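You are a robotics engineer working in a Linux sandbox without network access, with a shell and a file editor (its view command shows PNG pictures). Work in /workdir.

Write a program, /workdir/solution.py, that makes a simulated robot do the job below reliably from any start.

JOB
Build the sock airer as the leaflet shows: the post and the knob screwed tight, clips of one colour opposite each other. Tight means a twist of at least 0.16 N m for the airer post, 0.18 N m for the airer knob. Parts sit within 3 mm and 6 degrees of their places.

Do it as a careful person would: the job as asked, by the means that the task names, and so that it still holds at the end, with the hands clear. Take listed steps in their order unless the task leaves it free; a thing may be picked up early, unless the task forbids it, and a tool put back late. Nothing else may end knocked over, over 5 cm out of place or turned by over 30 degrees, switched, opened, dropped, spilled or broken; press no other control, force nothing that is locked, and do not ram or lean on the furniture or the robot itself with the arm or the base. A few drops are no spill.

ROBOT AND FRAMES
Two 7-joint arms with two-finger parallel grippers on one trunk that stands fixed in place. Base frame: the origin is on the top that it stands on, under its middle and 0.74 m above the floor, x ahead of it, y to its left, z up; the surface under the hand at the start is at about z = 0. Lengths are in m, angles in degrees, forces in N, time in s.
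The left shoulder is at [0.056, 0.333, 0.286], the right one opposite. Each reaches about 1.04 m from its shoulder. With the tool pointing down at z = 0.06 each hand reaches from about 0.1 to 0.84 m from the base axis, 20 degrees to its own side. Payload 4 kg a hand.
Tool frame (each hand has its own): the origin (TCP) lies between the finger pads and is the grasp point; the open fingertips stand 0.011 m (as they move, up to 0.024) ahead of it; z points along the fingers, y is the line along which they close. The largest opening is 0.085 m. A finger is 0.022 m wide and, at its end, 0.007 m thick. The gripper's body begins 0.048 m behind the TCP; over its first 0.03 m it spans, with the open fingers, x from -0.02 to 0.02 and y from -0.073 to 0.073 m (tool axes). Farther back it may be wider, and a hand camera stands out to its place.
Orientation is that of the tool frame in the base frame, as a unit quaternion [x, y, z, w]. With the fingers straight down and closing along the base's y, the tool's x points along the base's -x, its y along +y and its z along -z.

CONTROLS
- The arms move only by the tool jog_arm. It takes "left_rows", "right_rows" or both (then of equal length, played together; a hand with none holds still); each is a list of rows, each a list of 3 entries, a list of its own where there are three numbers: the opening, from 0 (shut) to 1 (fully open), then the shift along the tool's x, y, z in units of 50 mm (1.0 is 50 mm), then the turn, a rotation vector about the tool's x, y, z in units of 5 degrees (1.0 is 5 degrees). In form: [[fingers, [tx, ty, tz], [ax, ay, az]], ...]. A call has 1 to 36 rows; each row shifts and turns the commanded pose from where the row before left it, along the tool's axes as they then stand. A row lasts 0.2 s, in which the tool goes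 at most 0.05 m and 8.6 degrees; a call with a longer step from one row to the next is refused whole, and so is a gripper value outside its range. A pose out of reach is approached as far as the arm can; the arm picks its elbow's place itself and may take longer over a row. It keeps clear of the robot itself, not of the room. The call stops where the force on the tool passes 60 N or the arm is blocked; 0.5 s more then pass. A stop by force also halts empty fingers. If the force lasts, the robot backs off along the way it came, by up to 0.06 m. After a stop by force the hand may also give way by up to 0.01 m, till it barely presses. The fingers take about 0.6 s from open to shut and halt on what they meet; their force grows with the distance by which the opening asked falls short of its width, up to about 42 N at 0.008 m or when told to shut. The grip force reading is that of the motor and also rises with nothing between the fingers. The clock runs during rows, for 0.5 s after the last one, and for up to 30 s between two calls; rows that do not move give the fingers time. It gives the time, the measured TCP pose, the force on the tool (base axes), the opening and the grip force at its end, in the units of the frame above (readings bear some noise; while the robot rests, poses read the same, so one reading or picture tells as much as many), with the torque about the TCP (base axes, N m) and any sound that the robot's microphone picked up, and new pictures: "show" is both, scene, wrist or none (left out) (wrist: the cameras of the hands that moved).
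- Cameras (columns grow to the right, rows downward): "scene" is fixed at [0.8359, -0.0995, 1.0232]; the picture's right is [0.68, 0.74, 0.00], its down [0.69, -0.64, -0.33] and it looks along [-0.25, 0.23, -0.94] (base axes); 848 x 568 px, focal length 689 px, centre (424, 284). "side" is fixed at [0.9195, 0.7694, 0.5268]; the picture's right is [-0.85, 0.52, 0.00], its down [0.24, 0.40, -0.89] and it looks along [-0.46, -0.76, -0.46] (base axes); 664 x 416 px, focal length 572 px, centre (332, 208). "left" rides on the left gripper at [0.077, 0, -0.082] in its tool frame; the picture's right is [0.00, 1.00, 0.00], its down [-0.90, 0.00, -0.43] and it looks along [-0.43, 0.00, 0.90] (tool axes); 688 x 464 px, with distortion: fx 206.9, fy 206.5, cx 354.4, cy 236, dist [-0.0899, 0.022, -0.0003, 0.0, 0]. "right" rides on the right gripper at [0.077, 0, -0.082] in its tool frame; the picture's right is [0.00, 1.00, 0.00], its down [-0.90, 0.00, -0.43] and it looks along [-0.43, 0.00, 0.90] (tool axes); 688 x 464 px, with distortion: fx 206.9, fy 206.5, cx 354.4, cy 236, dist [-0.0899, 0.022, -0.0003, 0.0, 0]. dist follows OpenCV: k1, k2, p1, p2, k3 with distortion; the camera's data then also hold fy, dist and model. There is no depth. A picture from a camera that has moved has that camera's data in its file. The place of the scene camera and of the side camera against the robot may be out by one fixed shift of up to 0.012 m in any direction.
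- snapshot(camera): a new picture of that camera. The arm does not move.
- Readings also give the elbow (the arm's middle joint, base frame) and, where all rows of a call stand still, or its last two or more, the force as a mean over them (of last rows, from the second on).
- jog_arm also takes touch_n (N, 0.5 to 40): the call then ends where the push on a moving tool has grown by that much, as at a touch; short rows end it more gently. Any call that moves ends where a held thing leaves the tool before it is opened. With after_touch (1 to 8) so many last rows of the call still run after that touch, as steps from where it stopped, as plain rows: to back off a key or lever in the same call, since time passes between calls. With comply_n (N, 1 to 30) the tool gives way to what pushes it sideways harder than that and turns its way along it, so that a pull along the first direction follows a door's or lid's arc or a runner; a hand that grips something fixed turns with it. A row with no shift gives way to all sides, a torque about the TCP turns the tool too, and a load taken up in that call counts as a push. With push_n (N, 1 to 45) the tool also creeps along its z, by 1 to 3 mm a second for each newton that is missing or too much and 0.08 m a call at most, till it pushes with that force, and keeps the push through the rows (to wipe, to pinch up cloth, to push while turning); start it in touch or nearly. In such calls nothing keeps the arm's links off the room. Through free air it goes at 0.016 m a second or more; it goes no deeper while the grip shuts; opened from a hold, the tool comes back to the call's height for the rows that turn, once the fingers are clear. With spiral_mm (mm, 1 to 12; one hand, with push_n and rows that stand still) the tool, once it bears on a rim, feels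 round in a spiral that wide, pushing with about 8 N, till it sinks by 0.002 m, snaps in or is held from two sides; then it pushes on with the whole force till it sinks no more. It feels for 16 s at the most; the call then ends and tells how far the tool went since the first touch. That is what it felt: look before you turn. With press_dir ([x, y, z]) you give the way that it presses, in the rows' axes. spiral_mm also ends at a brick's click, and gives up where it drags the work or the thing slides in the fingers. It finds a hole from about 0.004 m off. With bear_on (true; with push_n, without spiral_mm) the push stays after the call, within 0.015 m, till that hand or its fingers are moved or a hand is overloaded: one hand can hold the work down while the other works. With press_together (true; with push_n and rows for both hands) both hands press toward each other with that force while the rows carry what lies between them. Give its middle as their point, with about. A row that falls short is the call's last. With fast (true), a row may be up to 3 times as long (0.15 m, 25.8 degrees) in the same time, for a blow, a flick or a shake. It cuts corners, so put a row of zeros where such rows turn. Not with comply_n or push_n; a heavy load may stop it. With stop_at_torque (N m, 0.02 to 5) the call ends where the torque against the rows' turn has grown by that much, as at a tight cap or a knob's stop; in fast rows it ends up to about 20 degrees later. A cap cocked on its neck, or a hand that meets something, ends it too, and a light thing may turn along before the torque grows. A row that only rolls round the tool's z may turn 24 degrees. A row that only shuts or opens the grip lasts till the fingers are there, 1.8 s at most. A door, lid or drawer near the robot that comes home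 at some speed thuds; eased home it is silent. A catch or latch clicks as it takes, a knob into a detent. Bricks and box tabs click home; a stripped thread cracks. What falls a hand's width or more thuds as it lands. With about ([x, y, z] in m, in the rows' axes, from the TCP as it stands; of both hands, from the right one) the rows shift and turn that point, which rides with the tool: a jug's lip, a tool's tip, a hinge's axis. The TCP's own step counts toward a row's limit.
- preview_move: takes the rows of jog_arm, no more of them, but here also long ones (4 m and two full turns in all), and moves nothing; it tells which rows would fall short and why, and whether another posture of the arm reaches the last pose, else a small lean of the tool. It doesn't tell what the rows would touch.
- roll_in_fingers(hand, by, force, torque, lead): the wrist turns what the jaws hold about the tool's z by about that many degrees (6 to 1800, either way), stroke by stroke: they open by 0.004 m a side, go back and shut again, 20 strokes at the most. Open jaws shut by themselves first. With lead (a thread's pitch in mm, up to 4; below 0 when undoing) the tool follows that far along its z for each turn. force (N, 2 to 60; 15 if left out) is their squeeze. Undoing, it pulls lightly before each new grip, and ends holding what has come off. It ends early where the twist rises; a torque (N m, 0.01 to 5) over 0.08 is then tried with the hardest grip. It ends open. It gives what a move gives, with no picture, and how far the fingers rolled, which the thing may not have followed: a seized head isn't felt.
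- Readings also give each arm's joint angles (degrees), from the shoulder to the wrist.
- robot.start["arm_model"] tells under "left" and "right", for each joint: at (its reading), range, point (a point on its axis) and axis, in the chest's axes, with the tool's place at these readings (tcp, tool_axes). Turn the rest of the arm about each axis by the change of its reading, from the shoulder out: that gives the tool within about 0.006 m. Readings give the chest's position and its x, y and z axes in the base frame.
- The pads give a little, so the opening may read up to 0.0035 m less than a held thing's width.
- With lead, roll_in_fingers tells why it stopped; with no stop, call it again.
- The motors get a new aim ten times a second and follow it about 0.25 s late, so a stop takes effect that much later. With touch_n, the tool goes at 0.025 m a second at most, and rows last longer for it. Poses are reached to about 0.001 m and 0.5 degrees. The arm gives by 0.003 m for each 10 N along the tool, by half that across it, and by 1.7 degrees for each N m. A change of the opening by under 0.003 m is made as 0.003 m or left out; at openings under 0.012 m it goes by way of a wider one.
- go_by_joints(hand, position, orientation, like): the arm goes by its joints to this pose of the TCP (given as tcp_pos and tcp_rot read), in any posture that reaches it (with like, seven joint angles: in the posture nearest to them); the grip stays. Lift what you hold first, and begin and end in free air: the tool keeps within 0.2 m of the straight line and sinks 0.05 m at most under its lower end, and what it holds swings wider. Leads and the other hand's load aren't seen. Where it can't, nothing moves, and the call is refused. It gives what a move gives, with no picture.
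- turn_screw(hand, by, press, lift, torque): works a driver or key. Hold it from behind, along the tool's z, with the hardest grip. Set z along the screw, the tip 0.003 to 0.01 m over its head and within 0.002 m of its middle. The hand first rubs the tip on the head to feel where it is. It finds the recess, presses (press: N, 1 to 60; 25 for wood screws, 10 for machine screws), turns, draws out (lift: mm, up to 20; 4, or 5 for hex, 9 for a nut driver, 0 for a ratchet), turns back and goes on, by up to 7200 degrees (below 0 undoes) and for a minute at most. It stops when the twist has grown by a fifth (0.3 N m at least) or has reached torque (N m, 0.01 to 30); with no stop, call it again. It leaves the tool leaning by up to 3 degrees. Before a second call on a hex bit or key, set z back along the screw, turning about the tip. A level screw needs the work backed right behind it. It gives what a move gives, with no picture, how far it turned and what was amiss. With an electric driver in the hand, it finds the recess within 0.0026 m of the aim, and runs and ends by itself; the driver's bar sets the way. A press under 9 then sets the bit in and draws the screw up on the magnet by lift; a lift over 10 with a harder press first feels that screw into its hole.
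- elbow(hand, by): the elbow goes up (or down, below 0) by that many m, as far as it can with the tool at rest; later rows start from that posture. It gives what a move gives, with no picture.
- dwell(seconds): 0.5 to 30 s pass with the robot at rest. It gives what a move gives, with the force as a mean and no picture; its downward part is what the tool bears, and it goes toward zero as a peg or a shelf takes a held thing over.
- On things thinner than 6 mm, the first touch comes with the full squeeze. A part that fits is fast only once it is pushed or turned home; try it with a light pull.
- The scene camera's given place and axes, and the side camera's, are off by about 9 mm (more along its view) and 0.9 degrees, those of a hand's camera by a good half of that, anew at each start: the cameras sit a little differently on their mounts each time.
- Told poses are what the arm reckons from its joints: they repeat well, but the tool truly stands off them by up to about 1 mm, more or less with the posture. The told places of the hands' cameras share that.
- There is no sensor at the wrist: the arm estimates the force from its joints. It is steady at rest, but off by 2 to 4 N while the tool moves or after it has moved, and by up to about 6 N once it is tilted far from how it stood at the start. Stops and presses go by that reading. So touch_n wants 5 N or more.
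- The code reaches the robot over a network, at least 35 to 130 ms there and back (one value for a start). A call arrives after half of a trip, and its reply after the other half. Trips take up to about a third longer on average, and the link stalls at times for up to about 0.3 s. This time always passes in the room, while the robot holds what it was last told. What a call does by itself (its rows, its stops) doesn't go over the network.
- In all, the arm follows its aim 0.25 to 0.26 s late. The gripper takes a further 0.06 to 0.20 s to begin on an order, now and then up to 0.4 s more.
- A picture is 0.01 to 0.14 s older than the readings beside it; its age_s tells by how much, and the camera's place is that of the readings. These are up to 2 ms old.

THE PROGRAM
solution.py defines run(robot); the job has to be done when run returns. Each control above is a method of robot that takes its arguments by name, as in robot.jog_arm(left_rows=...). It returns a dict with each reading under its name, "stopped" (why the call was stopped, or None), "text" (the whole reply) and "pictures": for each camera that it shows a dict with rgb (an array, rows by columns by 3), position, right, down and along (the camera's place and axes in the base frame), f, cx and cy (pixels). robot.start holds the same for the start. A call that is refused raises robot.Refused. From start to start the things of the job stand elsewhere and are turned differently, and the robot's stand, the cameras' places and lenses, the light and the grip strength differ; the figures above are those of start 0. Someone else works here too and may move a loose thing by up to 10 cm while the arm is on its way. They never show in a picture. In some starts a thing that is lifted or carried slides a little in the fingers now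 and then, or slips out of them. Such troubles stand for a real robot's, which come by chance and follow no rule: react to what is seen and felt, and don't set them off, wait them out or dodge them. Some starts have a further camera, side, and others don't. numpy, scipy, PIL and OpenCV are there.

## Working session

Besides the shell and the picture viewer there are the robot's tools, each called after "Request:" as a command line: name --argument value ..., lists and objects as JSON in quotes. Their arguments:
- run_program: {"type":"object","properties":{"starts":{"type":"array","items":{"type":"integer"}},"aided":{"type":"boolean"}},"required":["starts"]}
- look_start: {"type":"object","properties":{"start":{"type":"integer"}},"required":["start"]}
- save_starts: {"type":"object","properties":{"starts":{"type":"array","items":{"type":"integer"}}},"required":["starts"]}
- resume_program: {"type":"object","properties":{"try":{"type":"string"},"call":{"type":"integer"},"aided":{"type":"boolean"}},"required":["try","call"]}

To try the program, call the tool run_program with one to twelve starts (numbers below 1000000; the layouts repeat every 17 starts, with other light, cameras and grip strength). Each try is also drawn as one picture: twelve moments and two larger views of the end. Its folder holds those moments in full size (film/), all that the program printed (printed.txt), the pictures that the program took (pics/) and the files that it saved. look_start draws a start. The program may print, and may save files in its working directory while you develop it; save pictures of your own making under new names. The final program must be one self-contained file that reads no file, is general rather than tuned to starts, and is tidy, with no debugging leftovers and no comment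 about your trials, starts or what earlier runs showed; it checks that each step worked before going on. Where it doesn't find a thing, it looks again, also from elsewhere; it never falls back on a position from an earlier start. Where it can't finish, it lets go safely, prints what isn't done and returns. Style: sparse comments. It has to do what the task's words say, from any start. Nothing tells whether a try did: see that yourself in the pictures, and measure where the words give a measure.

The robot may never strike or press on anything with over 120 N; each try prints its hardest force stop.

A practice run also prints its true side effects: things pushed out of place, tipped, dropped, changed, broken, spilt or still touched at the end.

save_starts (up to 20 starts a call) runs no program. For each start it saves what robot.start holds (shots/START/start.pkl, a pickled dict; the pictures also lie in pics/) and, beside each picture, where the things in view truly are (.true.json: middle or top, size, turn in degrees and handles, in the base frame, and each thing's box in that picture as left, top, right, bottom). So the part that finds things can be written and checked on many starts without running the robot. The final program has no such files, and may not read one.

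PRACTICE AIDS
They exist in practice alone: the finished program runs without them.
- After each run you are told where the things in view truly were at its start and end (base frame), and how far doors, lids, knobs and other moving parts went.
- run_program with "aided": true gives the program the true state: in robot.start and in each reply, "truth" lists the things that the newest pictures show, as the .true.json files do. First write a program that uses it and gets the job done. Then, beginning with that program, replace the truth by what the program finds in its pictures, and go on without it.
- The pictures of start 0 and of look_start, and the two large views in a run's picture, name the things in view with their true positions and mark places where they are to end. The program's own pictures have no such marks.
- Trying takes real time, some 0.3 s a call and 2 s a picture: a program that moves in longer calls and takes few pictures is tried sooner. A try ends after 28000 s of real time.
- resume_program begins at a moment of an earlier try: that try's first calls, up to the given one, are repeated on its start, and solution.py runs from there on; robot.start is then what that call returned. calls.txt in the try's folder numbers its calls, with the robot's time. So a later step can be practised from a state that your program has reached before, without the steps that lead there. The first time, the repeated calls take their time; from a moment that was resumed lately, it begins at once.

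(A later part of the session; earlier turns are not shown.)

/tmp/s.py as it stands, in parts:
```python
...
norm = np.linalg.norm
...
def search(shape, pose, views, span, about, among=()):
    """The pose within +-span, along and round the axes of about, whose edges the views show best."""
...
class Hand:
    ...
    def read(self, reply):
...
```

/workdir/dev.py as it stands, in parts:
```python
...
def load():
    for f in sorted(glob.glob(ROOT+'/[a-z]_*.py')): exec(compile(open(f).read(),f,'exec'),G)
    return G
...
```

Request:
run_program --starts '[200,201,202,203,204,205,206,207,208,209,210,211]' --aided false

```text
start 200: the program ran to its end; ended at 1328 s after 720 calls; force stops 0; side effects: none; picture: runs/038_start200/film.png
truly, at the start (base frame, m): airer foot middle [0.528, -0.095, 0.021], turned 163.0 degrees; airer hub middle [0.499, -0.369, 0.014], turned -84.0 degrees; airer arm middle [0.621, 0.138, 0.07], turned 99.0 degrees; orange sock clip middle [0.606, 0.239, 0.047], turned 99.0 degrees; airer arm middle [0.566, 0.13, 0.07], turned 99.0 degrees; blue sock clip middle [0.495, 0.222, 0.047], turned 99.0 degrees; airer arm middle [0.51, 0.122, 0.07], turned 99.0 degrees; orange sock clip middle [0.551, 0.23, 0.047], turned 99.0 degrees; airer arm middle [0.455, 0.113, 0.07], turned 99.0 degrees; blue sock clip middle [0.44, 0.213, 0.047], turned 99.0 degrees; lock disc middle [0.586, -0.329, 0.009], turned 98.0 degrees; airer post middle [0.554, -0.462, 0.019], turned 3.0 degrees; airer knob middle [0.601, -0.428, 0.023], turned 98.0 degrees; airer arm tray middle [0.532, 0.167, 0.037], turned 99.0 degrees; airer post tray middle [0.534, -0.387, 0.009], turned 98.0 degrees; sock airer leaflet middle [0.223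, 0.0, 0.133], turned 93.0 degrees
truly, at the end (base frame, m): airer foot middle [0.526, -0.091, 0.021], turned 150.0 degrees; airer hub middle [0.526, -0.091, 0.128], turned -105.0 degrees; airer arm middle [0.463, -0.075, 0.134], turned 165.0 degrees; orange sock clip middle [0.499, -0.192, 0.121], turned 139.0 degrees; airer arm middle [0.509, -0.154, 0.134], turned -105.0 degrees; blue sock clip middle [0.625, -0.116, 0.121], turned 151.0 degrees; airer arm middle [0.544, -0.029, 0.134], turned 73.0 degrees; orange sock clip middle [0.555, 0.008, 0.121], turned 98.0 degrees; airer arm middle [0.588, -0.107, 0.134], turned -14.0 degrees; blue sock clip middle [0.426, -0.065, 0.121], turned 82.0 degrees; lock disc middle [0.526, -0.091, 0.153], turned 73.0 degrees; airer post middle [0.526, -0.091, 0.1], turned -84.0 degrees; airer knob middle [0.526, -0.091, 0.177], turned 115.0 degrees; airer post tray middle [0.534, -0.387, 0.009], turned 98.0 degrees; blue pyjama top middle [0.496, 0.679, 0.035], its own corners (two of the hem, then the upper outer ends) [[0.472, 0.739, 0.001], [0.519, 0.688, 0.001], [0.485, 0.573, 0.001], [0.457, 0.654, 0.001]], the middle of its top edge [0.474, 0.663, 0.077], 17% lying open; tap grease tub middle [0.12, 0.46, 0.02], turned 70.0 degrees
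The airer is built.

start 201: the program ran to its end; ended at 1168 s after 616 calls; force stops 0; side effects: none; picture: runs/038_start201/film.png
truly, at the start (base frame, m): airer foot middle [0.474, -0.12, 0.021], turned 176.0 degrees; airer hub middle [0.464, -0.325, 0.014], turned 90.0 degrees; airer arm middle [0.62, 0.141, 0.07], turned 96.0 degrees; orange sock clip middle [0.609, 0.242, 0.047], turned 96.0 degrees; airer arm middle [0.565, 0.135, 0.07], turned 96.0 degrees; blue sock clip middle [0.498, 0.229, 0.047], turned 96.0 degrees; airer arm middle [0.509, 0.129, 0.07], turned 96.0 degrees; orange sock clip middle [0.553, 0.236, 0.047], turned 96.0 degrees; airer arm middle [0.453, 0.122, 0.07], turned 96.0 degrees; blue sock clip middle [0.442, 0.223, 0.047], turned 96.0 degrees; lock disc middle [0.559, -0.325, 0.009], turned -30.0 degrees; airer post middle [0.481, -0.43, 0.019], turned 11.0 degrees; airer knob middle [0.583, -0.439, 0.019], turned 82.0 degrees; airer arm tray middle [0.532, 0.173, 0.037], turned 96.0 degrees; sock airer leaflet middle [0.232, -0.062, 0.133], turned 100.0 degrees; airer post tray middle [0.524, -0.375, 0.009], turned 90.0 degrees
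truly, at the end (base frame, m): airer foot middle [0.475, -0.121, 0.021], turned 173.0 degrees; airer hub middle [0.475, -0.121, 0.128], turned 91.0 degrees; airer arm middle [0.411, -0.121, 0.134], turned -179.0 degrees; orange sock clip middle [0.475, -0.224, 0.121], turned 136.0 degrees; airer arm middle [0.475, -0.186, 0.134], turned -90.0 degrees; blue sock clip middle [0.578, -0.12, 0.121], turned 147.0 degrees; airer arm middle [0.475, -0.056, 0.134], turned 91.0 degrees; orange sock clip middle [0.474, -0.017, 0.121], turned 89.0 degrees; airer arm middle [0.54, -0.12, 0.134], turned 0.0 degrees; blue sock clip middle [0.372, -0.121, 0.121], turned 73.0 degrees; lock disc middle [0.475, -0.121, 0.153], turned -6.0 degrees; airer post middle [0.475, -0.121, 0.1], turned -74.0 degrees; airer knob middle [0.475, -0.121, 0.177], turned -88.0 degrees; airer post tray middle [0.524, -0.375, 0.009], turned 90.0 degrees; blue pyjama top middle [0.496, 0.679, 0.035], its own corners (two of the hem, then the upper outer ends) [[0.472, 0.739, 0.001], [0.519, 0.688, 0.001], [0.485, 0.573, 0.001], [0.457, 0.654, 0.001]], the middle of its top edge [0.474, 0.663, 0.077], 17% lying open; airer arm tray middle [0.532, 0.173, 0.037], turned 96.0 degrees
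The airer is built.

start 202: the program ran to its end; ended at 1185 s after 675 calls; force stops 0; side effects: none; picture: runs/038_start202/film.png
truly, at the start (base frame, m): airer foot middle [0.441, 0.117, 0.021], turned 54.0 degrees; airer hub middle [0.401, -0.16, 0.014], turned -11.0 degrees; airer arm middle [0.566, 0.33, 0.07], turned 84.0 degrees; orange sock clip middle [0.577, 0.431, 0.047], turned 84.0 degrees; airer arm middle [0.51, 0.336, 0.07], turned 84.0 degrees; blue sock clip middle [0.465, 0.443, 0.047], turned 84.0 degrees; airer arm middle [0.455, 0.342, 0.07], turned 84.0 degrees; orange sock clip middle [0.521, 0.437, 0.047], turned 84.0 degrees; airer arm middle [0.399, 0.348, 0.07], turned 84.0 degrees; blue sock clip middle [0.41, 0.448, 0.047], turned 84.0 degrees; lock disc middle [0.504, -0.135, 0.009], turned -107.0 degrees; airer post middle [0.475, -0.2, 0.019], turned -136.0 degrees; airer knob middle [0.534, -0.225, 0.023], turned 90.0 degrees; airer arm tray middle [0.487, 0.38, 0.037], turned 84.0 degrees; sock airer leaflet middle [0.175, 0.02, 0.133], turned 95.0 degrees; airer post tray middle [0.474, -0.175, 0.009], turned 90.0 degrees
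truly, at the end (base frame, m): airer foot middle [0.441, 0.118, 0.021], turned 43.0 degrees; airer hub middle [0.441, 0.118, 0.128], turned 11.0 degrees; airer arm middle [0.454, 0.055, 0.134], turned -78.0 degrees; orange sock clip middle [0.422, 0.219, 0.121], turned 94.0 degrees; airer arm middle [0.378, 0.106, 0.134], turned -169.0 degrees; blue sock clip middle [0.34, 0.099, 0.121], turned 71.0 degrees; airer arm middle [0.429, 0.181, 0.134], turned 101.0 degrees; orange sock clip middle [0.463, 0.017, 0.121], turned 74.0 degrees; airer arm middle [0.505, 0.13, 0.134], turned 11.0 degrees; blue sock clip middle [0.542, 0.138, 0.121], turned 90.0 degrees; lock disc middle [0.441, 0.118, 0.153], turned -52.0 degrees; airer post middle [0.441, 0.118, 0.1], turned -81.0 degrees; airer knob middle [0.441, 0.118, 0.177], turned 87.0 degrees; airer arm tray middle [0.487, 0.38, 0.037], turned 84.0 degrees; airer post tray middle [0.474, -0.174, 0.009], turned 90.0 degrees; thread tape reel middle [0.088, -0.457, 0.023], turned 90.0 degrees
The airer is built.

start 203: the program ran to its end; ended at 1146 s after 615 calls; force stops 0; side effects: none; picture: runs/038_start203/film.png
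truly, at the start (base frame, m): airer foot middle [0.49, 0.07, 0.021], turned -45.0 degrees; airer hub middle [0.445, -0.15, 0.014], turned 41.0 degrees; airer arm middle [0.603, 0.318, 0.07], turned 87.0 degrees; orange sock clip middle [0.608, 0.419, 0.047], turned 87.0 degrees; airer arm middle [0.547, 0.321, 0.07], turned 87.0 degrees; blue sock clip middle [0.496, 0.425, 0.047], turned 87.0 degrees; airer arm middle [0.491, 0.324, 0.07], turned 87.0 degrees; orange sock clip middle [0.552, 0.422, 0.047], turned 87.0 degrees; airer arm middle [0.435, 0.327, 0.07], turned 87.0 degrees; blue sock clip middle [0.44, 0.428, 0.047], turned 87.0 degrees; lock disc middle [0.584, -0.125, 0.009], turned 90.0 degrees; airer post middle [0.472, -0.244, 0.019], turned 4.0 degrees; airer knob middle [0.579, -0.212, 0.019], turned -101.0 degrees; airer arm tray middle [0.521, 0.364, 0.037], turned 87.0 degrees; airer post tray middle [0.524, -0.175, 0.009], turned 90.0 degrees; thread tape reel middle [0.138, -0.457, 0.023], turned 90.0 degrees
truly, at the end (base frame, m): airer foot middle [0.491, 0.068, 0.021], turned -44.0 degrees; airer hub middle [0.491, 0.069, 0.128], turned 18.0 degrees; airer arm middle [0.511, 0.007, 0.134], turned -72.0 degrees; orange sock clip middle [0.459, 0.167, 0.121], turned 94.0 degrees; airer arm middle [0.43, 0.049, 0.134], turned -162.0 degrees; blue sock clip middle [0.59, 0.1, 0.121], turned 92.0 degrees; airer arm middle [0.472, 0.13, 0.134], turned 108.0 degrees; orange sock clip middle [0.522, -0.03, 0.121], turned 78.0 degrees; airer arm middle [0.553, 0.088, 0.134], turned 18.0 degrees; blue sock clip middle [0.393, 0.036, 0.121], turned 74.0 degrees; lock disc middle [0.492, 0.068, 0.153], turned 122.0 degrees; airer post middle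 [0.491, 0.068, 0.1], turned -80.0 degrees; airer knob middle [0.491, 0.068, 0.177], turned -106.0 degrees; airer arm tray middle [0.521, 0.364, 0.037], turned 87.0 degrees; thread tape reel middle [0.138, -0.457, 0.023], turned 90.0 degrees; thread tape reel middle [0.14, -0.46, 0.008], turned 90.0 degrees
The airer is built.

start 204: the program ran to its end; ended at 1180 s after 616 calls; force stops 0; side effects: none; picture: runs/038_start204/film.png
truly, at the start (base frame, m): airer foot middle [0.487, 0.071, 0.021], turned 154.0 degrees; airer hub middle [0.474, -0.193, 0.014], turned -112.0 degrees; airer arm middle [0.599, 0.263, 0.07], turned 86.0 degrees; orange sock clip middle [0.607, 0.364, 0.047], turned 86.0 degrees; airer arm middle [0.543, 0.267, 0.07], turned 86.0 degrees; blue sock clip middle [0.495, 0.372, 0.047], turned 86.0 degrees; airer arm middle [0.487, 0.271, 0.07], turned 86.0 degrees; orange sock clip middle [0.551, 0.368, 0.047], turned 86.0 degrees; airer arm middle [0.432, 0.275, 0.07], turned 86.0 degrees; blue sock clip middle [0.439, 0.376, 0.047], turned 86.0 degrees; lock disc middle [0.584, -0.175, 0.009], turned 90.0 degrees; airer post middle [0.521, -0.313, 0.019], turned 11.0 degrees; airer knob middle [0.584, -0.275, 0.023], turned 90.0 degrees; airer arm tray middle [0.518, 0.31, 0.037], turned 86.0 degrees; sock airer leaflet middle [0.223, -0.042, 0.133], turned 94.0 degrees; airer post tray middle [0.524, -0.225, 0.009], turned 90.0 degrees
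truly, at the end (base frame, m): airer foot middle [0.486, 0.074, 0.021], turned 144.0 degrees; airer hub middle [0.486, 0.074, 0.128], turned -75.0 degrees; airer arm middle [0.503, 0.012, 0.134], turned -74.0 degrees; orange sock clip middle [0.46, 0.175, 0.121], turned 94.0 degrees; airer arm middle [0.423, 0.058, 0.134], turned -165.0 degrees; blue sock clip middle [0.586, 0.102, 0.121], turned 91.0 degrees; airer arm middle [0.47, 0.137, 0.134], turned 105.0 degrees; orange sock clip middle [0.513, -0.024, 0.121], turned 70.0 degrees; airer arm middle [0.548, 0.091, 0.134], turned 15.0 degrees; blue sock clip middle [0.386, 0.049, 0.121], turned 74.0 degrees; lock disc middle [0.486, 0.074, 0.153], turned 96.0 degrees; airer post middle [0.486, 0.074, 0.1], turned -82.0 degrees; airer knob middle [0.486, 0.074, 0.177], turned 94.0 degrees; airer arm tray middle [0.518, 0.31, 0.037], turned 86.0 degrees; airer post tray middle [0.524, -0.225, 0.009], turned 90.0 degrees; blue pyjama top middle [0.496, 0.829, 0.035], its own corners (two of the hem, then the upper outer ends) [[0.472, 0.889, 0.001], [0.519, 0.838, 0.001], [0.485, 0.723, 0.001], [0.457, 0.804, 0.001]], the middle of its top edge [0.474, 0.813, 0.077], 17% lying open
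The airer is built.

start 205: the program ran to its end; ended at 1164 s after 641 calls; force stops 0; side effects: none; picture: runs/038_start205/film.png
truly, at the start (base frame, m): airer foot middle [0.462, -0.037, 0.021], turned -161.0 degrees; airer hub middle [0.467, -0.299, 0.014], turned 88.0 degrees; airer arm middle [0.605, 0.177, 0.07], turned 89.0 degrees; orange sock clip middle [0.607, 0.278, 0.047], turned 89.0 degrees; airer arm middle [0.549, 0.178, 0.07], turned 89.0 degrees; blue sock clip middle [0.495, 0.28, 0.047], turned 89.0 degrees; airer arm middle [0.493, 0.179, 0.07], turned 89.0 degrees; orange sock clip middle [0.551, 0.279, 0.047], turned 89.0 degrees; airer arm middle [0.437, 0.18, 0.07], turned 89.0 degrees; blue sock clip middle [0.439, 0.281, 0.047], turned 89.0 degrees; lock disc middle [0.555, -0.305, 0.009], turned 65.0 degrees; airer post middle [0.476, -0.433, 0.019], turned -20.0 degrees; airer knob middle [0.593, -0.373, 0.019], turned -122.0 degrees; airer arm tray middle [0.522, 0.219, 0.037], turned 89.0 degrees; sock airer leaflet middle [0.214, 0.023, 0.133], turned 95.0 degrees; airer post tray middle [0.525, -0.351, 0.009], turned 88.0 degrees
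truly, at the end (base frame, m): airer foot middle [0.462, -0.037, 0.021], turned -163.0 degrees; airer hub middle [0.463, -0.037, 0.128], turned 92.0 degrees; airer arm middle [0.398, -0.039, 0.134], turned -179.0 degrees; orange sock clip middle [0.462, -0.14, 0.121], turned 69.0 degrees; airer arm middle [0.462, -0.102, 0.134], turned -90.0 degrees; blue sock clip middle [0.565, -0.035, 0.121], turned 83.0 degrees; airer arm middle [0.461, 0.027, 0.134], turned 91.0 degrees; orange sock clip middle [0.46, 0.066, 0.121], turned 83.0 degrees; airer arm middle [0.527, -0.036, 0.134], turned 2.0 degrees; blue sock clip middle [0.359, -0.04, 0.121], turned 67.0 degrees; lock disc middle [0.462, -0.037, 0.153], turned 106.0 degrees; airer post middle [0.462, -0.037, 0.1], turned -83.0 degrees; airer knob middle [0.462, -0.037, 0.177], turned -116.0 degrees; airer post tray middle [0.525, -0.351, 0.009], turned 88.0 degrees; blue pyjama top middle [0.496, 0.729, 0.035], its own corners (two of the hem, then the upper outer ends) [[0.472, 0.789, 0.001], [0.519, 0.738, 0.001], [0.485, 0.623, 0.001], [0.457, 0.704, 0.001]], the middle of its top edge [0.474, 0.713, 0.077], 17% lying open; airer arm tray middle [0.522, 0.219, 0.037], turned 89.0 degrees
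The airer is built.

start 206: the program ran to its end; ended at 1154 s after 655 calls; force stops 0; side effects: none; picture: runs/038_start206/film.png
truly, at the start (base frame, m): airer foot middle [0.461, -0.013, 0.021], turned -174.0 degrees; airer hub middle [0.414, -0.225, 0.014], turned 90.0 degrees; airer arm middle [0.562, 0.24, 0.07], turned 91.0 degrees; orange sock clip middle [0.561, 0.341, 0.047], turned 91.0 degrees; airer arm middle [0.506, 0.239, 0.07], turned 91.0 degrees; blue sock clip middle [0.449, 0.34, 0.047], turned 91.0 degrees; airer arm middle [0.45, 0.239, 0.07], turned 91.0 degrees; orange sock clip middle [0.505, 0.341, 0.047], turned 91.0 degrees; airer arm middle [0.394, 0.238, 0.07], turned 91.0 degrees; blue sock clip middle [0.393, 0.34, 0.047], turned 91.0 degrees; lock disc middle [0.534, -0.225, 0.009], turned 90.0 degrees; airer post middle [0.485, -0.285, 0.019], turned 109.0 degrees; airer knob middle [0.534, -0.325, 0.023], turned 90.0 degrees; airer arm tray middle [0.477, 0.28, 0.037], turned 91.0 degrees; sock airer leaflet middle [0.2, 0.005, 0.133], turned 82.0 degrees; airer post tray middle [0.474, -0.275, 0.009], turned 90.0 degrees
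truly, at the end (base frame, m): airer foot middle [0.461, -0.012, 0.021], turned -177.0 degrees; airer hub middle [0.462, -0.012, 0.128], turned 92.0 degrees; airer arm middle [0.464, -0.077, 0.134], turned -88.0 degrees; orange sock clip middle [0.466, -0.115, 0.121], turned 72.0 degrees; airer arm middle [0.397, -0.014, 0.134], turned -178.0 degrees; blue sock clip middle [0.565, -0.008, 0.121], turned 87.0 degrees; airer arm middle [0.46, 0.053, 0.134], turned 92.0 degrees; orange sock clip middle [0.458, 0.091, 0.121], turned 90.0 degrees; airer arm middle [0.526, -0.009, 0.134], turned 2.0 degrees; blue sock clip middle [0.359, -0.015, 0.121], turned 71.0 degrees; lock disc middle [0.461, -0.012, 0.153], turned 114.0 degrees; airer post middle [0.461, -0.012, 0.1], turned -73.0 degrees; airer knob middle [0.461, -0.012, 0.177], turned 104.0 degrees; airer arm tray middle [0.478, 0.28, 0.037], turned 91.0 degrees; airer post tray middle [0.474, -0.275, 0.009], turned 90.0 degrees; blue pyjama top middle [0.446, 0.779, 0.035], its own corners (two of the hem, then the upper outer ends) [[0.422, 0.839, 0.001], [0.469, 0.788, 0.001], [0.435, 0.673, 0.001], [0.407, 0.754, 0.001]], the middle of its top edge [0.425, 0.763, 0.077], 17% lying open
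The airer is built.

start 207: the program ran to its end; ended at 1115 s after 611 calls; force stops 0; side effects: none; picture: runs/038_start207/film.png
truly, at the start (base frame, m): airer foot middle [0.469, -0.014, 0.021], turned -152.0 degrees; airer hub middle [0.467, -0.287, 0.014], turned 117.0 degrees; airer arm middle [0.608, 0.184, 0.07], turned 90.0 degrees; orange sock clip middle [0.608, 0.285, 0.047], turned 90.0 degrees; airer arm middle [0.552, 0.184, 0.07], turned 90.0 degrees; blue sock clip middle [0.496, 0.285, 0.047], turned 90.0 degrees; airer arm middle [0.496, 0.184, 0.07], turned 90.0 degrees; orange sock clip middle [0.552, 0.285, 0.047], turned 90.0 degrees; airer arm middle [0.44, 0.184, 0.07], turned 90.0 degrees; blue sock clip middle [0.44, 0.285, 0.047], turned 90.0 degrees; lock disc middle [0.597, -0.267, 0.009], turned 175.0 degrees; airer post middle [0.48, -0.404, 0.019], turned 156.0 degrees; airer knob middle [0.595, -0.35, 0.019], turned -124.0 degrees; airer arm tray middle [0.524, 0.225, 0.037], turned 90.0 degrees; sock airer leaflet middle [0.216, 0.008, 0.133], turned 83.0 degrees; airer post tray middle [0.526, -0.326, 0.009], turned 83.0 degrees
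truly, at the end (base frame, m): airer foot middle [0.469, -0.014, 0.021], turned -152.0 degrees; airer hub middle [0.469, -0.015, 0.128], turned -168.0 degrees; airer arm middle [0.405, -0.028, 0.134], turned -168.0 degrees; orange sock clip middle [0.491, -0.116, 0.121], turned 73.0 degrees; airer arm middle [0.483, -0.078, 0.134], turned -78.0 degrees; blue sock clip middle [0.569, 0.006, 0.121], turned 87.0 degrees; airer arm middle [0.455, 0.049, 0.134], turned 102.0 degrees; orange sock clip middle [0.447, 0.087, 0.121], turned 89.0 degrees; airer arm middle [0.532, -0.001, 0.134], turned 12.0 degrees; blue sock clip middle [0.368, -0.036, 0.121], turned 70.0 degrees; lock disc middle [0.468, -0.015, 0.153], turned 156.0 degrees; airer post middle [0.469, -0.014, 0.1], turned -72.0 degrees; airer knob middle [0.469, -0.014, 0.177], turned -110.0 degrees; airer post tray middle [0.526, -0.326, 0.009], turned 83.0 degrees; blue pyjama top middle [0.496, 0.729, 0.035], its own corners (two of the hem, then the upper outer ends) [[0.472, 0.789, 0.001], [0.519, 0.738, 0.001], [0.485, 0.623, 0.001], [0.457, 0.704, 0.001]], the middle of its top edge [0.475, 0.713, 0.077], 17% lying open; airer arm tray middle [0.524, 0.225, 0.037], turned 90.0 degrees
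The airer is built.

start 208: the program ran to its end; ended at 1098 s after 603 calls; force stops 0; side effects: none; picture: runs/038_start208/film.png
truly, at the start (base frame, m): airer foot middle [0.528, 0.013, 0.021], turned 95.0 degrees; airer hub middle [0.489, -0.175, 0.014], turned -7.0 degrees; airer arm middle [0.613, 0.271, 0.07], turned 92.0 degrees; orange sock clip middle [0.609, 0.373, 0.047], turned 92.0 degrees; airer arm middle [0.557, 0.269, 0.07], turned 92.0 degrees; blue sock clip middle [0.498, 0.369, 0.047], turned 92.0 degrees; airer arm middle [0.501, 0.267, 0.07], turned 92.0 degrees; orange sock clip middle [0.554, 0.371, 0.047], turned 92.0 degrees; airer arm middle [0.445, 0.265, 0.07], turned 92.0 degrees; blue sock clip middle [0.442, 0.367, 0.047], turned 92.0 degrees; lock disc middle [0.596, -0.185, 0.009], turned 94.0 degrees; airer post middle [0.541, -0.32, 0.019], turned 7.0 degrees; airer knob middle [0.602, -0.285, 0.023], turned 94.0 degrees; airer arm tray middle [0.528, 0.31, 0.037], turned 92.0 degrees; sock airer leaflet middle [0.219, -0.047, 0.133], turned 99.0 degrees; airer post tray middle [0.539, -0.238, 0.009], turned 94.0 degrees
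truly, at the end (base frame, m): airer foot middle [0.526, 0.012, 0.021], turned 92.0 degrees; airer hub middle [0.526, 0.012, 0.128], turned 11.0 degrees; airer arm middle [0.538, -0.051, 0.134], turned -79.0 degrees; orange sock clip middle [0.507, 0.114, 0.121], turned 107.0 degrees; airer arm middle [0.463, 0.0, 0.134], turned -170.0 degrees; blue sock clip middle [0.628, 0.032, 0.121], turned 94.0 degrees; airer arm middle [0.514, 0.075, 0.134], turned 101.0 degrees; orange sock clip middle [0.545, -0.089, 0.121], turned 81.0 degrees; airer arm middle [0.59, 0.024, 0.134], turned 11.0 degrees; blue sock clip middle [0.426, -0.007, 0.121], turned 79.0 degrees; lock disc middle [0.526, 0.011, 0.153], turned 61.0 degrees; airer post middle [0.526, 0.012, 0.1], turned -62.0 degrees; airer knob middle [0.526, 0.012, 0.177], turned 92.0 degrees; airer arm tray middle [0.527, 0.309, 0.037], turned 92.0 degrees; airer post tray middle [0.539, -0.238, 0.009], turned 94.0 degrees; thread tape reel middle [0.138, -0.507, 0.023], turned 90.0 degrees
The airer is built.

start 209: the program ran to its end; ended at 1136 s after 602 calls; force stops 0; side effects: none; picture: runs/038_start209/film.png
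truly, at the start (base frame, m): airer foot middle [0.516, 0.008, 0.021], turned 156.0 degrees; airer hub middle [0.478, -0.19, 0.014], turned -162.0 degrees; airer arm middle [0.608, 0.284, 0.07], turned 90.0 degrees; orange sock clip middle [0.608, 0.385, 0.047], turned 90.0 degrees; airer arm middle [0.552, 0.284, 0.07], turned 90.0 degrees; blue sock clip middle [0.496, 0.385, 0.047], turned 90.0 degrees; airer arm middle [0.496, 0.284, 0.07], turned 90.0 degrees; orange sock clip middle [0.552, 0.385, 0.047], turned 90.0 degrees; airer arm middle [0.44, 0.284, 0.07], turned 90.0 degrees; blue sock clip middle [0.44, 0.385, 0.047], turned 90.0 degrees; lock disc middle [0.601, -0.202, 0.009], turned 103.0 degrees; airer post middle [0.491, -0.322, 0.019], turned 18.0 degrees; airer knob middle [0.602, -0.272, 0.023], turned 94.0 degrees; airer arm tray middle [0.524, 0.325, 0.037], turned 90.0 degrees; airer post tray middle [0.538, -0.227, 0.009], turned 94.0 degrees; sock airer leaflet middle [0.201, 0.05, 0.133], turned 92.0 degrees
truly, at the end (base frame, m): airer foot middle [0.515, 0.009, 0.021], turned 155.0 degrees; airer hub middle [0.516, 0.008, 0.128], turned -169.0 degrees; airer arm middle [0.527, -0.055, 0.134], turned -80.0 degrees; orange sock clip middle [0.497, 0.11, 0.121], turned 93.0 degrees; airer arm middle [0.452, -0.002, 0.134], turned -172.0 degrees; blue sock clip middle [0.617, 0.025, 0.121], turned 90.0 degrees; airer arm middle [0.504, 0.072, 0.134], turned 101.0 degrees; orange sock clip middle [0.534, -0.093, 0.121], turned 93.0 degrees; airer arm middle [0.579, 0.019, 0.134], turned 9.0 degrees; blue sock clip middle [0.414, -0.007, 0.121], turned 75.0 degrees; lock disc middle [0.515, 0.009, 0.153], turned 125.0 degrees;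 airer post middle [0.515, 0.009, 0.1], turned -57.0 degrees; airer knob middle [0.515, 0.009, 0.177], turned 83.0 degrees; airer arm tray middle [0.524, 0.325, 0.037], turned 90.0 degrees; airer post tray middle [0.539, -0.227, 0.009], turned 94.0 degrees; thread tape reel middle [0.138, -0.507, 0.023], turned 90.0 degrees
The airer is built.

start 210: the program ran to its end; ended at 1096 s after 602 calls; force stops 0; side effects: none; picture: runs/038_start210/film.png
truly, at the start (base frame, m): airer foot middle [0.508, 0.057, 0.021], turned 172.0 degrees; airer hub middle [0.508, -0.162, 0.014], turned -18.0 degrees; airer arm middle [0.604, 0.272, 0.07], turned 87.0 degrees; orange sock clip middle [0.61, 0.374, 0.047], turned 87.0 degrees; airer arm middle [0.548, 0.276, 0.07], turned 87.0 degrees; blue sock clip middle [0.498, 0.38, 0.047], turned 87.0 degrees; airer arm middle [0.492, 0.279, 0.07], turned 87.0 degrees; orange sock clip middle [0.554, 0.377, 0.047], turned 87.0 degrees; airer arm middle [0.436, 0.282, 0.07], turned 87.0 degrees; blue sock clip middle [0.442, 0.383, 0.047], turned 87.0 degrees; lock disc middle [0.603, -0.178, 0.009], turned -31.0 degrees; airer post middle [0.497, -0.245, 0.019], turned -15.0 degrees; airer knob middle [0.584, -0.275, 0.023], turned 90.0 degrees; airer arm tray middle [0.522, 0.318, 0.037], turned 87.0 degrees; sock airer leaflet middle [0.246, -0.022, 0.133], turned 84.0 degrees; airer post tray middle [0.524, -0.225, 0.009], turned 90.0 degrees
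truly, at the end (base frame, m): airer foot middle [0.507, 0.057, 0.021], turned 171.0 degrees; airer hub middle [0.508, 0.057, 0.128], turned 13.0 degrees; airer arm middle [0.523, -0.006, 0.134], turned -76.0 degrees; orange sock clip middle [0.483, 0.158, 0.121], turned 93.0 degrees; airer arm middle [0.445, 0.043, 0.134], turned -167.0 degrees; blue sock clip middle [0.608, 0.082, 0.121], turned 91.0 degrees; airer arm middle [0.492, 0.12, 0.134], turned 103.0 degrees; orange sock clip middle [0.532, -0.043, 0.121], turned 78.0 degrees; airer arm middle [0.57, 0.073, 0.134], turned 14.0 degrees; blue sock clip middle [0.407, 0.035, 0.121], turned 75.0 degrees; lock disc middle [0.507, 0.057, 0.153], turned -43.0 degrees; airer post middle [0.507, 0.057, 0.1], turned -72.0 degrees; airer knob middle [0.507, 0.057, 0.177], turned 98.0 degrees; airer arm tray middle [0.521, 0.319, 0.037], turned 87.0 degrees; airer post tray middle [0.524, -0.225, 0.009], turned 90.0 degrees; thread tape reel middle [0.138, -0.507, 0.023], turned 90.0 degrees
The airer is built.

start 211: the program ran to its end; ended at 1114 s after 601 calls; force stops 0; side effects: none; picture: runs/038_start211/film.png
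truly, at the start (base frame, m): airer foot middle [0.488, 0.015, 0.021], turned 64.0 degrees; airer hub middle [0.481, -0.253, 0.014], turned 66.0 degrees; airer arm middle [0.593, 0.223, 0.07], turned 80.0 degrees; orange sock clip middle [0.61, 0.323, 0.047], turned 80.0 degrees; airer arm middle [0.538, 0.232, 0.07], turned 80.0 degrees; blue sock clip middle [0.5, 0.342, 0.047], turned 80.0 degrees; airer arm middle [0.483, 0.242, 0.07], turned 80.0 degrees; orange sock clip middle [0.555, 0.332, 0.047], turned 80.0 degrees; airer arm middle [0.428, 0.251, 0.07], turned 80.0 degrees; blue sock clip middle [0.445, 0.351, 0.047], turned 80.0 degrees; lock disc middle [0.597, -0.243, 0.009], turned 96.0 degrees; airer post middle [0.449, -0.325, 0.076], turned 90.0 degrees; airer knob middle [0.577, -0.301, 0.019], turned 101.0 degrees; sock airer leaflet middle [0.205, -0.011, 0.133], turned 78.0 degrees; airer arm tray middle [0.518, 0.278, 0.037], turned 80.0 degrees; airer post tray middle [0.524, -0.275, 0.009], turned 90.0 degrees
truly, at the end (base frame, m): airer foot middle [0.486, 0.016, 0.021], turned 57.0 degrees; airer hub middle [0.486, 0.015, 0.128], turned 102.0 degrees; airer arm middle [0.5, -0.048, 0.134], turned -78.0 degrees; orange sock clip middle [0.508, -0.085, 0.121], turned 66.0 degrees; airer arm middle [0.423, 0.002, 0.134], turned -168.0 degrees; blue sock clip middle [0.587, 0.039, 0.121], turned 80.0 degrees; airer arm middle [0.472, 0.079, 0.134], turned 102.0 degrees; orange sock clip middle [0.464, 0.117, 0.121], turned 81.0 degrees; airer arm middle [0.549, 0.03, 0.134], turned 13.0 degrees; blue sock clip middle [0.386, -0.007, 0.121], turned 64.0 degrees; lock disc middle [0.487, 0.015, 0.153], turned 78.0 degrees; airer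 post middle [0.486, 0.016, 0.1], turned 128.0 degrees; airer knob middle [0.486, 0.015, 0.177], turned -93.0 degrees; airer arm tray middle [0.517, 0.278, 0.037], turned 80.0 degrees; airer post tray middle [0.524, -0.275, 0.009], turned 90.0 degrees; blue pyjama top middle [0.496, 0.779, 0.035], its own corners (two of the hem, then the upper outer ends) [[0.472, 0.839, 0.001], [0.519, 0.788, 0.001], [0.485, 0.673, 0.001], [0.457, 0.754, 0.001]], the middle of its top edge [0.475, 0.763, 0.077], 17% lying open
The airer is built.
```

```bash
cd /workdir; cp solution.py solution_038.py; ls runs/038_start200; cat runs/038_start200/printed.txt | head; cat t_skew.py; python3 t_skew.py 037; cat lg.sh; ./lg.sh 37.105 14 14 'jog|NOTE' 200
```

```text
calls.txt
film
film.png
pics
printed.txt
solution.py
The airer is built.
import glob,re,sys,numpy as np
for d in sorted(glob.glob('runs/03[2-9]_start*')+glob.glob('runs/0[4-9]*_start*')):
    try: log=open(d+'/log.txt').read()
    except: continue
    if len(sys.argv)>1 and d[5:8] not in sys.argv[1:]: continue
    m=re.search(r'STEP \d+ tightening the knob',log)
    if not m: continue
    P=r'NOTE skews \[(.*?)\] \[(.*?)\] (\S+)'
    a=re.findall(P,log[:m.start()]); b=re.findall(P,log[m.start():])
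    if not a or not b: continue
    f=lambda s:np.array(s.split(),float)
    tw=re.findall(r'NOTE twist (\S+) (\S+) (\S+) (\S+)',log[m.start():])
    print(d[5:],'first',f(a[0][0]).round(1),'before',f(a[-1][0]).round(1),'change',(f(b[0][0])-f(a[-1][0])).round(1),'moved %.1f turned %.0f'%(np.linalg.norm(f(b[0][1])-f(a[-1][1])),float(b[0][2])-float(a[-1][2])),[(round(float(t[0])),round(float(t[1])-float(t[2]),2),t[3][0]) for t in tw])
037_start102 first [ 0.1 -0.2 -0.1 -0.2] before [ 0.1 -0.2 -0.1 -0.2] change [ 0.  -0.  -0.1 -0. ] moved 1.0 turned -0 [(42, 0.43, 'F')]
037_start103 first [ 0.  -0.1 -0.1 -0.2] before [ 0.  -0.1 -0.1 -0.2] change [-0.1 -0.2 -0.1 -0.2] moved 1.5 turned -1 [(42, 0.63, 'F')]
037_start104 first [-1.  -0.3 -0.2 -0.5] before [-1.  -0.3 -0.2 -0.5] change [-0.1 -0.1 -0.2 -0. ] moved 1.6 turned 0 [(42, 0.44, 'F')]
037_start105 first [-0.  -0.1 -0.  -0.1] before [-0.  -0.1 -0.  -0.1] change [-2.2 -0.7 -0.4 -5.6] moved 5.6 turned -19 [(42, 0.44, 'F')]
037_start106 first [ 3.5 -0.2 -4.5  3.2] before [-0.2 -0.2  1.6  1.2] change [-0.2 -0.2 -0.2 -0.7] moved 1.8 turned 0 [(42, 0.42, 'F')]
037_start107 first [ 0.1 -0.4 -0.  -2.1] before [ 0.1 -0.4 -0.  -2.1] change [ 0.   0.4 -0.5 -0.3] moved 1.1 turned -0 [(42, 0.52, 'F')]
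037_start108 first [-0.  -0.2  0.   0. ] before [-0.  -0.2  0.   0. ] change [-0.3 -0.1 -0.3 -0.3] moved 0.8 turned -0 [(42, 0.45, 'F')]
037_start109 first [-0.9 -0.7 -1.9 -2. ] before [-0.9 -0.7 -1.9 -2. ] change [-0.1 -0.1  0.1 -0.1] moved 1.9 turned -2 [(42, 0.79, 'F')]
037_start110 first [ 0.4 -0.7 -0.3 -0.1] before [ 0.4 -0.7 -0.3 -0.1] change [-0.1 -0.2 -0.1 -0.1] moved 1.2 turned -0 [(42, 0.58, 'F')]
037_start111 first [-0.2 -0.3 -0.1 -0.4] before [-0.2 -0.3 -0.1 -0.4] change [0.  0.1 0.  0. ] moved 0.8 turned -0 [(32, 0.43, 'T')]
037_start112 first [-0.8 -0.3 -0.8 -1.8] before [-0.8 -0.3 -0.8 -1.8] change [-0.1 -0.2 -0.1 -0.1] moved 1.2 turned -0 [(42, 0.55, 'F')]
037_start113 first [-0.1 -0.3 -0.1 -0.2] before [-0.1 -0.3 -0.1 -0.2] change [0.2 0.2 0.3 0.3] moved 1.6 turned -1 [(42, 0.56, 'F')]
#!/bin/bash
# lg.sh RUN[.START] [first call [last call [grep [width]]]] : compact log
r=${1%%.*}; s=${1#*.}; [ "$s" = "$1" ] && s='*'
f=$(ls -d /workdir/runs/$(printf %03d $r)_start$s | head -1)/log.txt
awk -v a="${2:-0}" -v b="${3:-99999}" '{n=substr($1,2)+0} n>=a && n<=b' $f | sed -E 's/ +/ /g; s/\[ /[/g; s/ \]/]/g; s/jog_arm/j/; s/stopped in row ([0-9]+) \([a-z]+ hand\): the (force|torque)[^;]*;[^[]*/STOP\1 /; s/ tilt 0.00//' | grep -E "${4:-.}" | cut -c1-${5:-230}
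```

View /workdir/runs/038_start200/film.png

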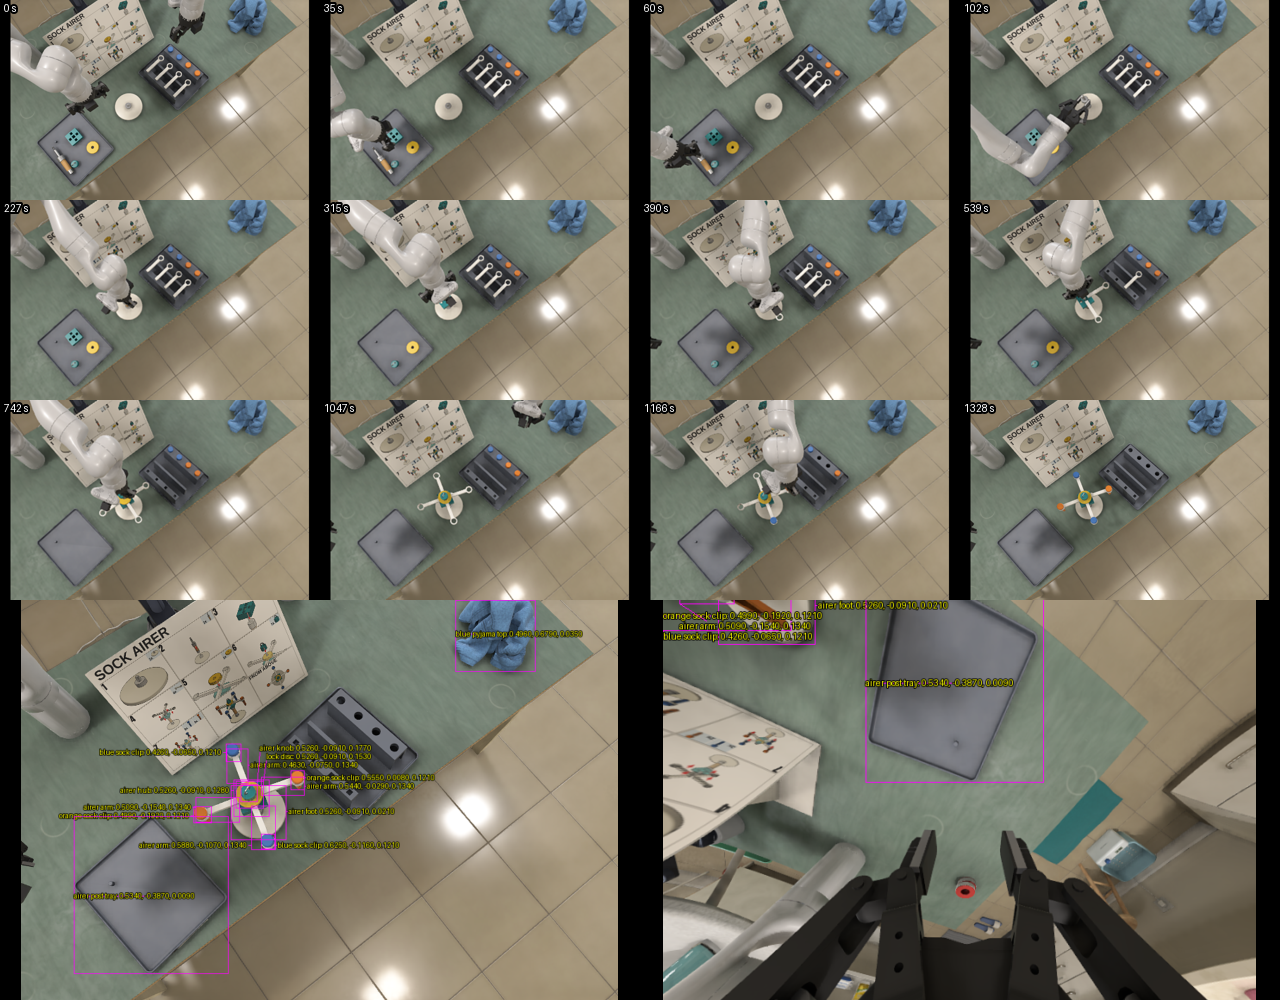

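```bash
cd /workdir; cat > t_press.py <<'E'
import glob,re,sys,numpy as np
np.set_printoptions(precision=1,suppress=True)
for d in sorted(glob.glob(f'runs/{sys.argv[1]}_start*')):
    log=open(d+'/log.txt').read()
    for name in sys.argv[2:]:
        m=re.search(r'STEP \d+ tightening the '+name,log)
        if not m: continue
        part=log[m.end():].split('STEP')[0]
        L=[l for l in part.split('\n') if 'jog_arm' in l]
        i=[k for k,l in enumerate(L) if 'push_n' in l]
        if not i: continue
        i=i[0]
        def get(l):
            g=re.search(r'\[([-\d. ]+)\] F \[(.*?)\] Tz (\S+)',l); return np.array(g[1].split(),float),np.array(g[2].split(','),float),float(g[3])
        p0,f0,_=get(L[i-1]); u=p0[:2]-np.array([56,-333]); u/=np.linalg.norm(u); R=np.array([[u[0],u[1],0],[-u[1],u[0],0],[0,0,1]])
        print(d[5:],name,'r%.0f'%np.linalg.norm(p0[:2]-[56,-333]),'F0',R@f0,*[f"| {R@(get(l)[0]-p0)} F{R@(get(l)[1]-f0)}" for l in L[i:i+4]])
E
python3 t_press.py 037 knob post; ./lg.sh 37.105 0 9999 'STEP' | sed -n 14,17p
```

```text
037_start102 knob r591 F0 [-4.3  0.3  0.5] | [-0.3 -0.1 -0.2] F[-4.7 -1.1 19.1] | [-0.3 -0.1 -0.3] F[-4.4 -0.9 18.9] | [ 1.1 -0.1 -3.8] F[-3. -0. 19.] | [  1.2  -0.8 -14.9] F[ 1.4 -0.2  2.6]
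037_start103 knob r501 F0 [-1.   3.2 -1.6] | [ 0.2 -0.2 -0.1] F[-7.2 -0.5 20.6] | [ 0.3 -0.3 -0.1] F[-7.3 -0.3 20.6] | [-1.1  0.8 -0.4] F[-8.4 -1.9 20.9] | [ -0.7  -0.3 -10.6] F[-0.1 -1.7  3.3]
037_start104 knob r516 F0 [ 0.7  0.4 -1.2] | [0.3 0.2 0. ] F[-5.7 -0.8 21.6] | [0.3 0.2 0. ] F[-5.7 -0.8 21.5] | [-0.3  0.4 -2.9] F[-7.9  0.2 22. ] | [ -0.3  -0.3 -13.6] F[-1.   0.5  4.7]
037_start105 knob r524 F0 [-4.  -0.8  0. ] | [ 0.   0.  -0.1] F[-5.3 -0.5 19.8] | [ 0.   0.  -0.1] F[-5.4 -0.5 20.1] | [-0.4  4.1 -0.4] F[-5.8  2.6 19.4] | [  0.8   0.2 -13.1] F[3.2 1.4 0.2]
037_start106 knob r585 F0 [ 0.6 -0.4 -0.8] | [ 0.1  0.2 -0.1] F[-7.1 -0.6 20.8] | [ 0.1  0.2 -0.1] F[-7.1 -0.6 20.7] | [ 1.9 -0.1 -0.5] F[-2.7 -1.5 20. ] | [ -0.    0.3 -15.3] F[-0.4  0.5 -0.2]
037_start107 knob r572 F0 [-4.7 -1.3  1.5] | [ 0.   0.  -0.1] F[-5.6 -0.7 17.8] | [ 0.   0.  -0.1] F[-5.4 -1.1 17.9] | [ 1.3  0.5 -2.2] F[-1.2 -1.  18.7] | [  1.1   0.  -12.6] F[ 3.6 -0.7  3.8]
037_start108 knob r597 F0 [-1.7 -0.1  0.6] | [ 0.   0.  -0.1] F[-5.9 -0.1 19.8] | [ 0.   0.  -0.1] F[-6.  -0.2 19.7] | [ 0.6  0.2 -3.2] F[-3.9 -0.2 19. ] | [  1.   -0.5 -13.3] F[1.7 0.3 5.4]
037_start108 post r597 F0 [1.2 0.4 1.3] | [ 1.   0.1 -6.2] F[-7.5  0.2 18.1] | [ 1.   0.1 -6.2] F[-8.   0.3 20.1] | [ 1.   0.2 -6.1] F[-0.4  1.  -0.5] | [ 1.   0.2 -5.9] F[-0.8  0.9  0. ]
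037_start109 knob r553 F0 [-0.9  0.1  4.1] | [ 0.   0.  -0.1] F[-4.7 -0.5 15.7] | [ 0.   0.  -0.1] F[-4.6 -0.4 15.4] | [-0.7  1.  -0.4] F[-6.  -0.7 15.6] | [ -0.2   0.3 -10.7] F[ 1.3 -0.3 -1.9]
037_start110 knob r534 F0 [-2.   0.7  1.1] | [-0.1  0.1 -0.1] F[-6.2 -0.6 19.3] | [-0.1  0.1 -0.1] F[-6.3 -0.7 19.5] | [ 1.2  0.2 -4.2] F[-4.5 -2.8 20.5] | [  1.1   0.1 -14.3] F[ 2.5 -1.4  2.7]
037_start111 knob r546 F0 [ 1.2 -0.  -0.5] | [0.1 0.  0. ] F[-5.5  0.1 20.5] | [0.2 0.1 0. ] F[-5.6  0.3 20.5] | [ 0.4  0.1 -0.4] F[-1.6 -0.1  1. ] | [ 0.4  0.1 -0.4] F[-1.2  0.6  0.2]
037_start112 knob r581 F0 [-3.9  1.   1.5] | [0.1 0.1 0. ] F[-7.2 -0.8 19.5] | [-0.   0.1  0. ] F[-7.2 -0.8 19.3] | [ 0.5  0.2 -0.3] F[-5.9 -0.3 18.9] | [  0.5   0.1 -13.7] F[ 1.3  0.1 -1.6]
037_start113 knob r543 F0 [1.2 2.4 0.6] | [ 0.2 -0.2  0. ] F[-4.1 -1.1 18.7] | [ 0.2 -0.2  0. ] F[-4.2 -1.2 18.9] | [-0.9  0.4 -0.8] F[-7.5 -1.7 19.7] | [ -0.9   0.1 -14.1] F[-2.5 -0.7 -2.2]
037_start113 post r543 F0 [-2.1  0.9 -0.6] | [ 1.1 -0.  -5.2] F[-5.6  0.4 21. ] | [ 1.2 -0.1 -5.1] F[-8.   1.7 23. ] | [ 1.1  0.1 -5.1] F[1.5 1.2 0.3] | [ 1.1  0.1 -4.9] F[1.3 1.1 0.6]
[453 t848 p90] STEP 13 lining up the arms
[457 t851 p91] STEP 14 tightening the knob
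[473 t884 p93] STEP 15 finding the eyes
[479 t894 p94] STEP 16 hanging clip 1
```

```bash
cd /workdir; ls view | head -50; ls runs | head -40; for r in runs/00[1-6]*; do echo $r; ls $r $r/pics | tr '\n' ' ' | cut -c1-600; echo; done
```

```text
a.png
b.png
c.png
t.png
002_start0
003_start0
004_start0
005_start0
006_start0
007_start7
008_start7
009_start7
010_start7
011_start7
012_start7
013_start7
014_start7
015_start7
016_start0
017_start0
018_start0
019_start0
020_start0
021_start0
022_start0
023_start0
024_start0
025_start0
026_start0
027_start7
028_start7
029_start7
030_start7
031_start18
031_start20
031_start25
031_start30
032_start18
032_start19
032_start20
032_start21
032_start25
032_start28
032_start30
runs/002_start0
runs/002_start0: calls.txt film.png printed.txt snap_0.pkl solution.py 

runs/003_start0
runs/003_start0: calls.txt film.png printed.txt snap_0.pkl snap_5.pkl snap_7.pkl snap_arms.pkl snap_armside.pkl snap_clips.pkl snap_disc.pkl snap_foot.pkl snap_hub.pkl snap_knob.pkl snap_leaf.pkl snap_post.pkl solution.py 

runs/004_start0
runs/004_start0: calls.txt film.png printed.txt snap_armend.pkl snap_armheld.pkl snap_armpre.pkl snap_armside.pkl snap_armup.pkl snap_calL0.pkl snap_calL1.pkl snap_calL2.pkl snap_calL3.pkl snap_calL4.pkl snap_calL5.pkl snap_calL6.pkl snap_calL7.pkl snap_calR0.pkl snap_calR1.pkl snap_calR2.pkl snap_calR3.pkl snap_calR4.pkl snap_calR5.pkl snap_calR6.pkl snap_calR7.pkl snap_clipside.pkl snap_clipside2.pkl snap_clipup.pkl snap_rack.pkl solution.py 

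runs/005_start0
runs/005_start0: calls.txt film.png printed.txt snap_armend.pkl snap_armheld.pkl snap_armpre.pkl snap_armside.pkl snap_armup.pkl snap_clipside.pkl snap_clipside2.pkl snap_clipup.pkl snap_footside.pkl snap_rack.pkl solution.py 

runs/006_start0
runs/006_start0: calls.txt film.png printed.txt snap_arm0.pkl snap_clip0.pkl snap_disc0.pkl snap_foot0.pkl snap_hubL0.pkl snap_hubL1.pkl snap_hubL2.pkl snap_hubL3.pkl snap_hubL4.pkl snap_hubL5.pkl snap_hubL6.pkl snap_hubR0.pkl snap_hubR1.pkl snap_hubR2.pkl snap_hubR3.pkl snap_hubR4.pkl snap_hubR5.pkl snap_hubR6.pkl snap_knob0.pkl snap_knob1.pkl snap_post0.pkl snap_post1.pkl solution.py 
ls: cannot access 'runs/002_start0/pics': No such file or directory
ls: cannot access 'runs/003_start0/pics': No such file or directory
ls: cannot access 'runs/004_start0/pics': No such file or directory
ls: cannot access 'runs/005_start0/pics': No such file or directory
ls: cannot access 'runs/006_start0/pics': No such file or directory
```

```bash
cd /workdir; python3 - <<'E'
import pickle,cv2,numpy as np
s=pickle.load(open('runs/003_start0/snap_leaf.pkl','rb'))
def find(d):
    if isinstance(d,dict):
        if 'rgb' in d: return d['rgb']
        for v in d.values():
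            r=find(v)
            if r is not None: return r
im=find(s); print(im.shape)
cv2.imwrite('view/a.png',cv2.resize(im[...,::-1],None,fx=2.2,fy=2.2,interpolation=cv2.INTER_CUBIC))
E
```

```text
(464, 688, 3)
```

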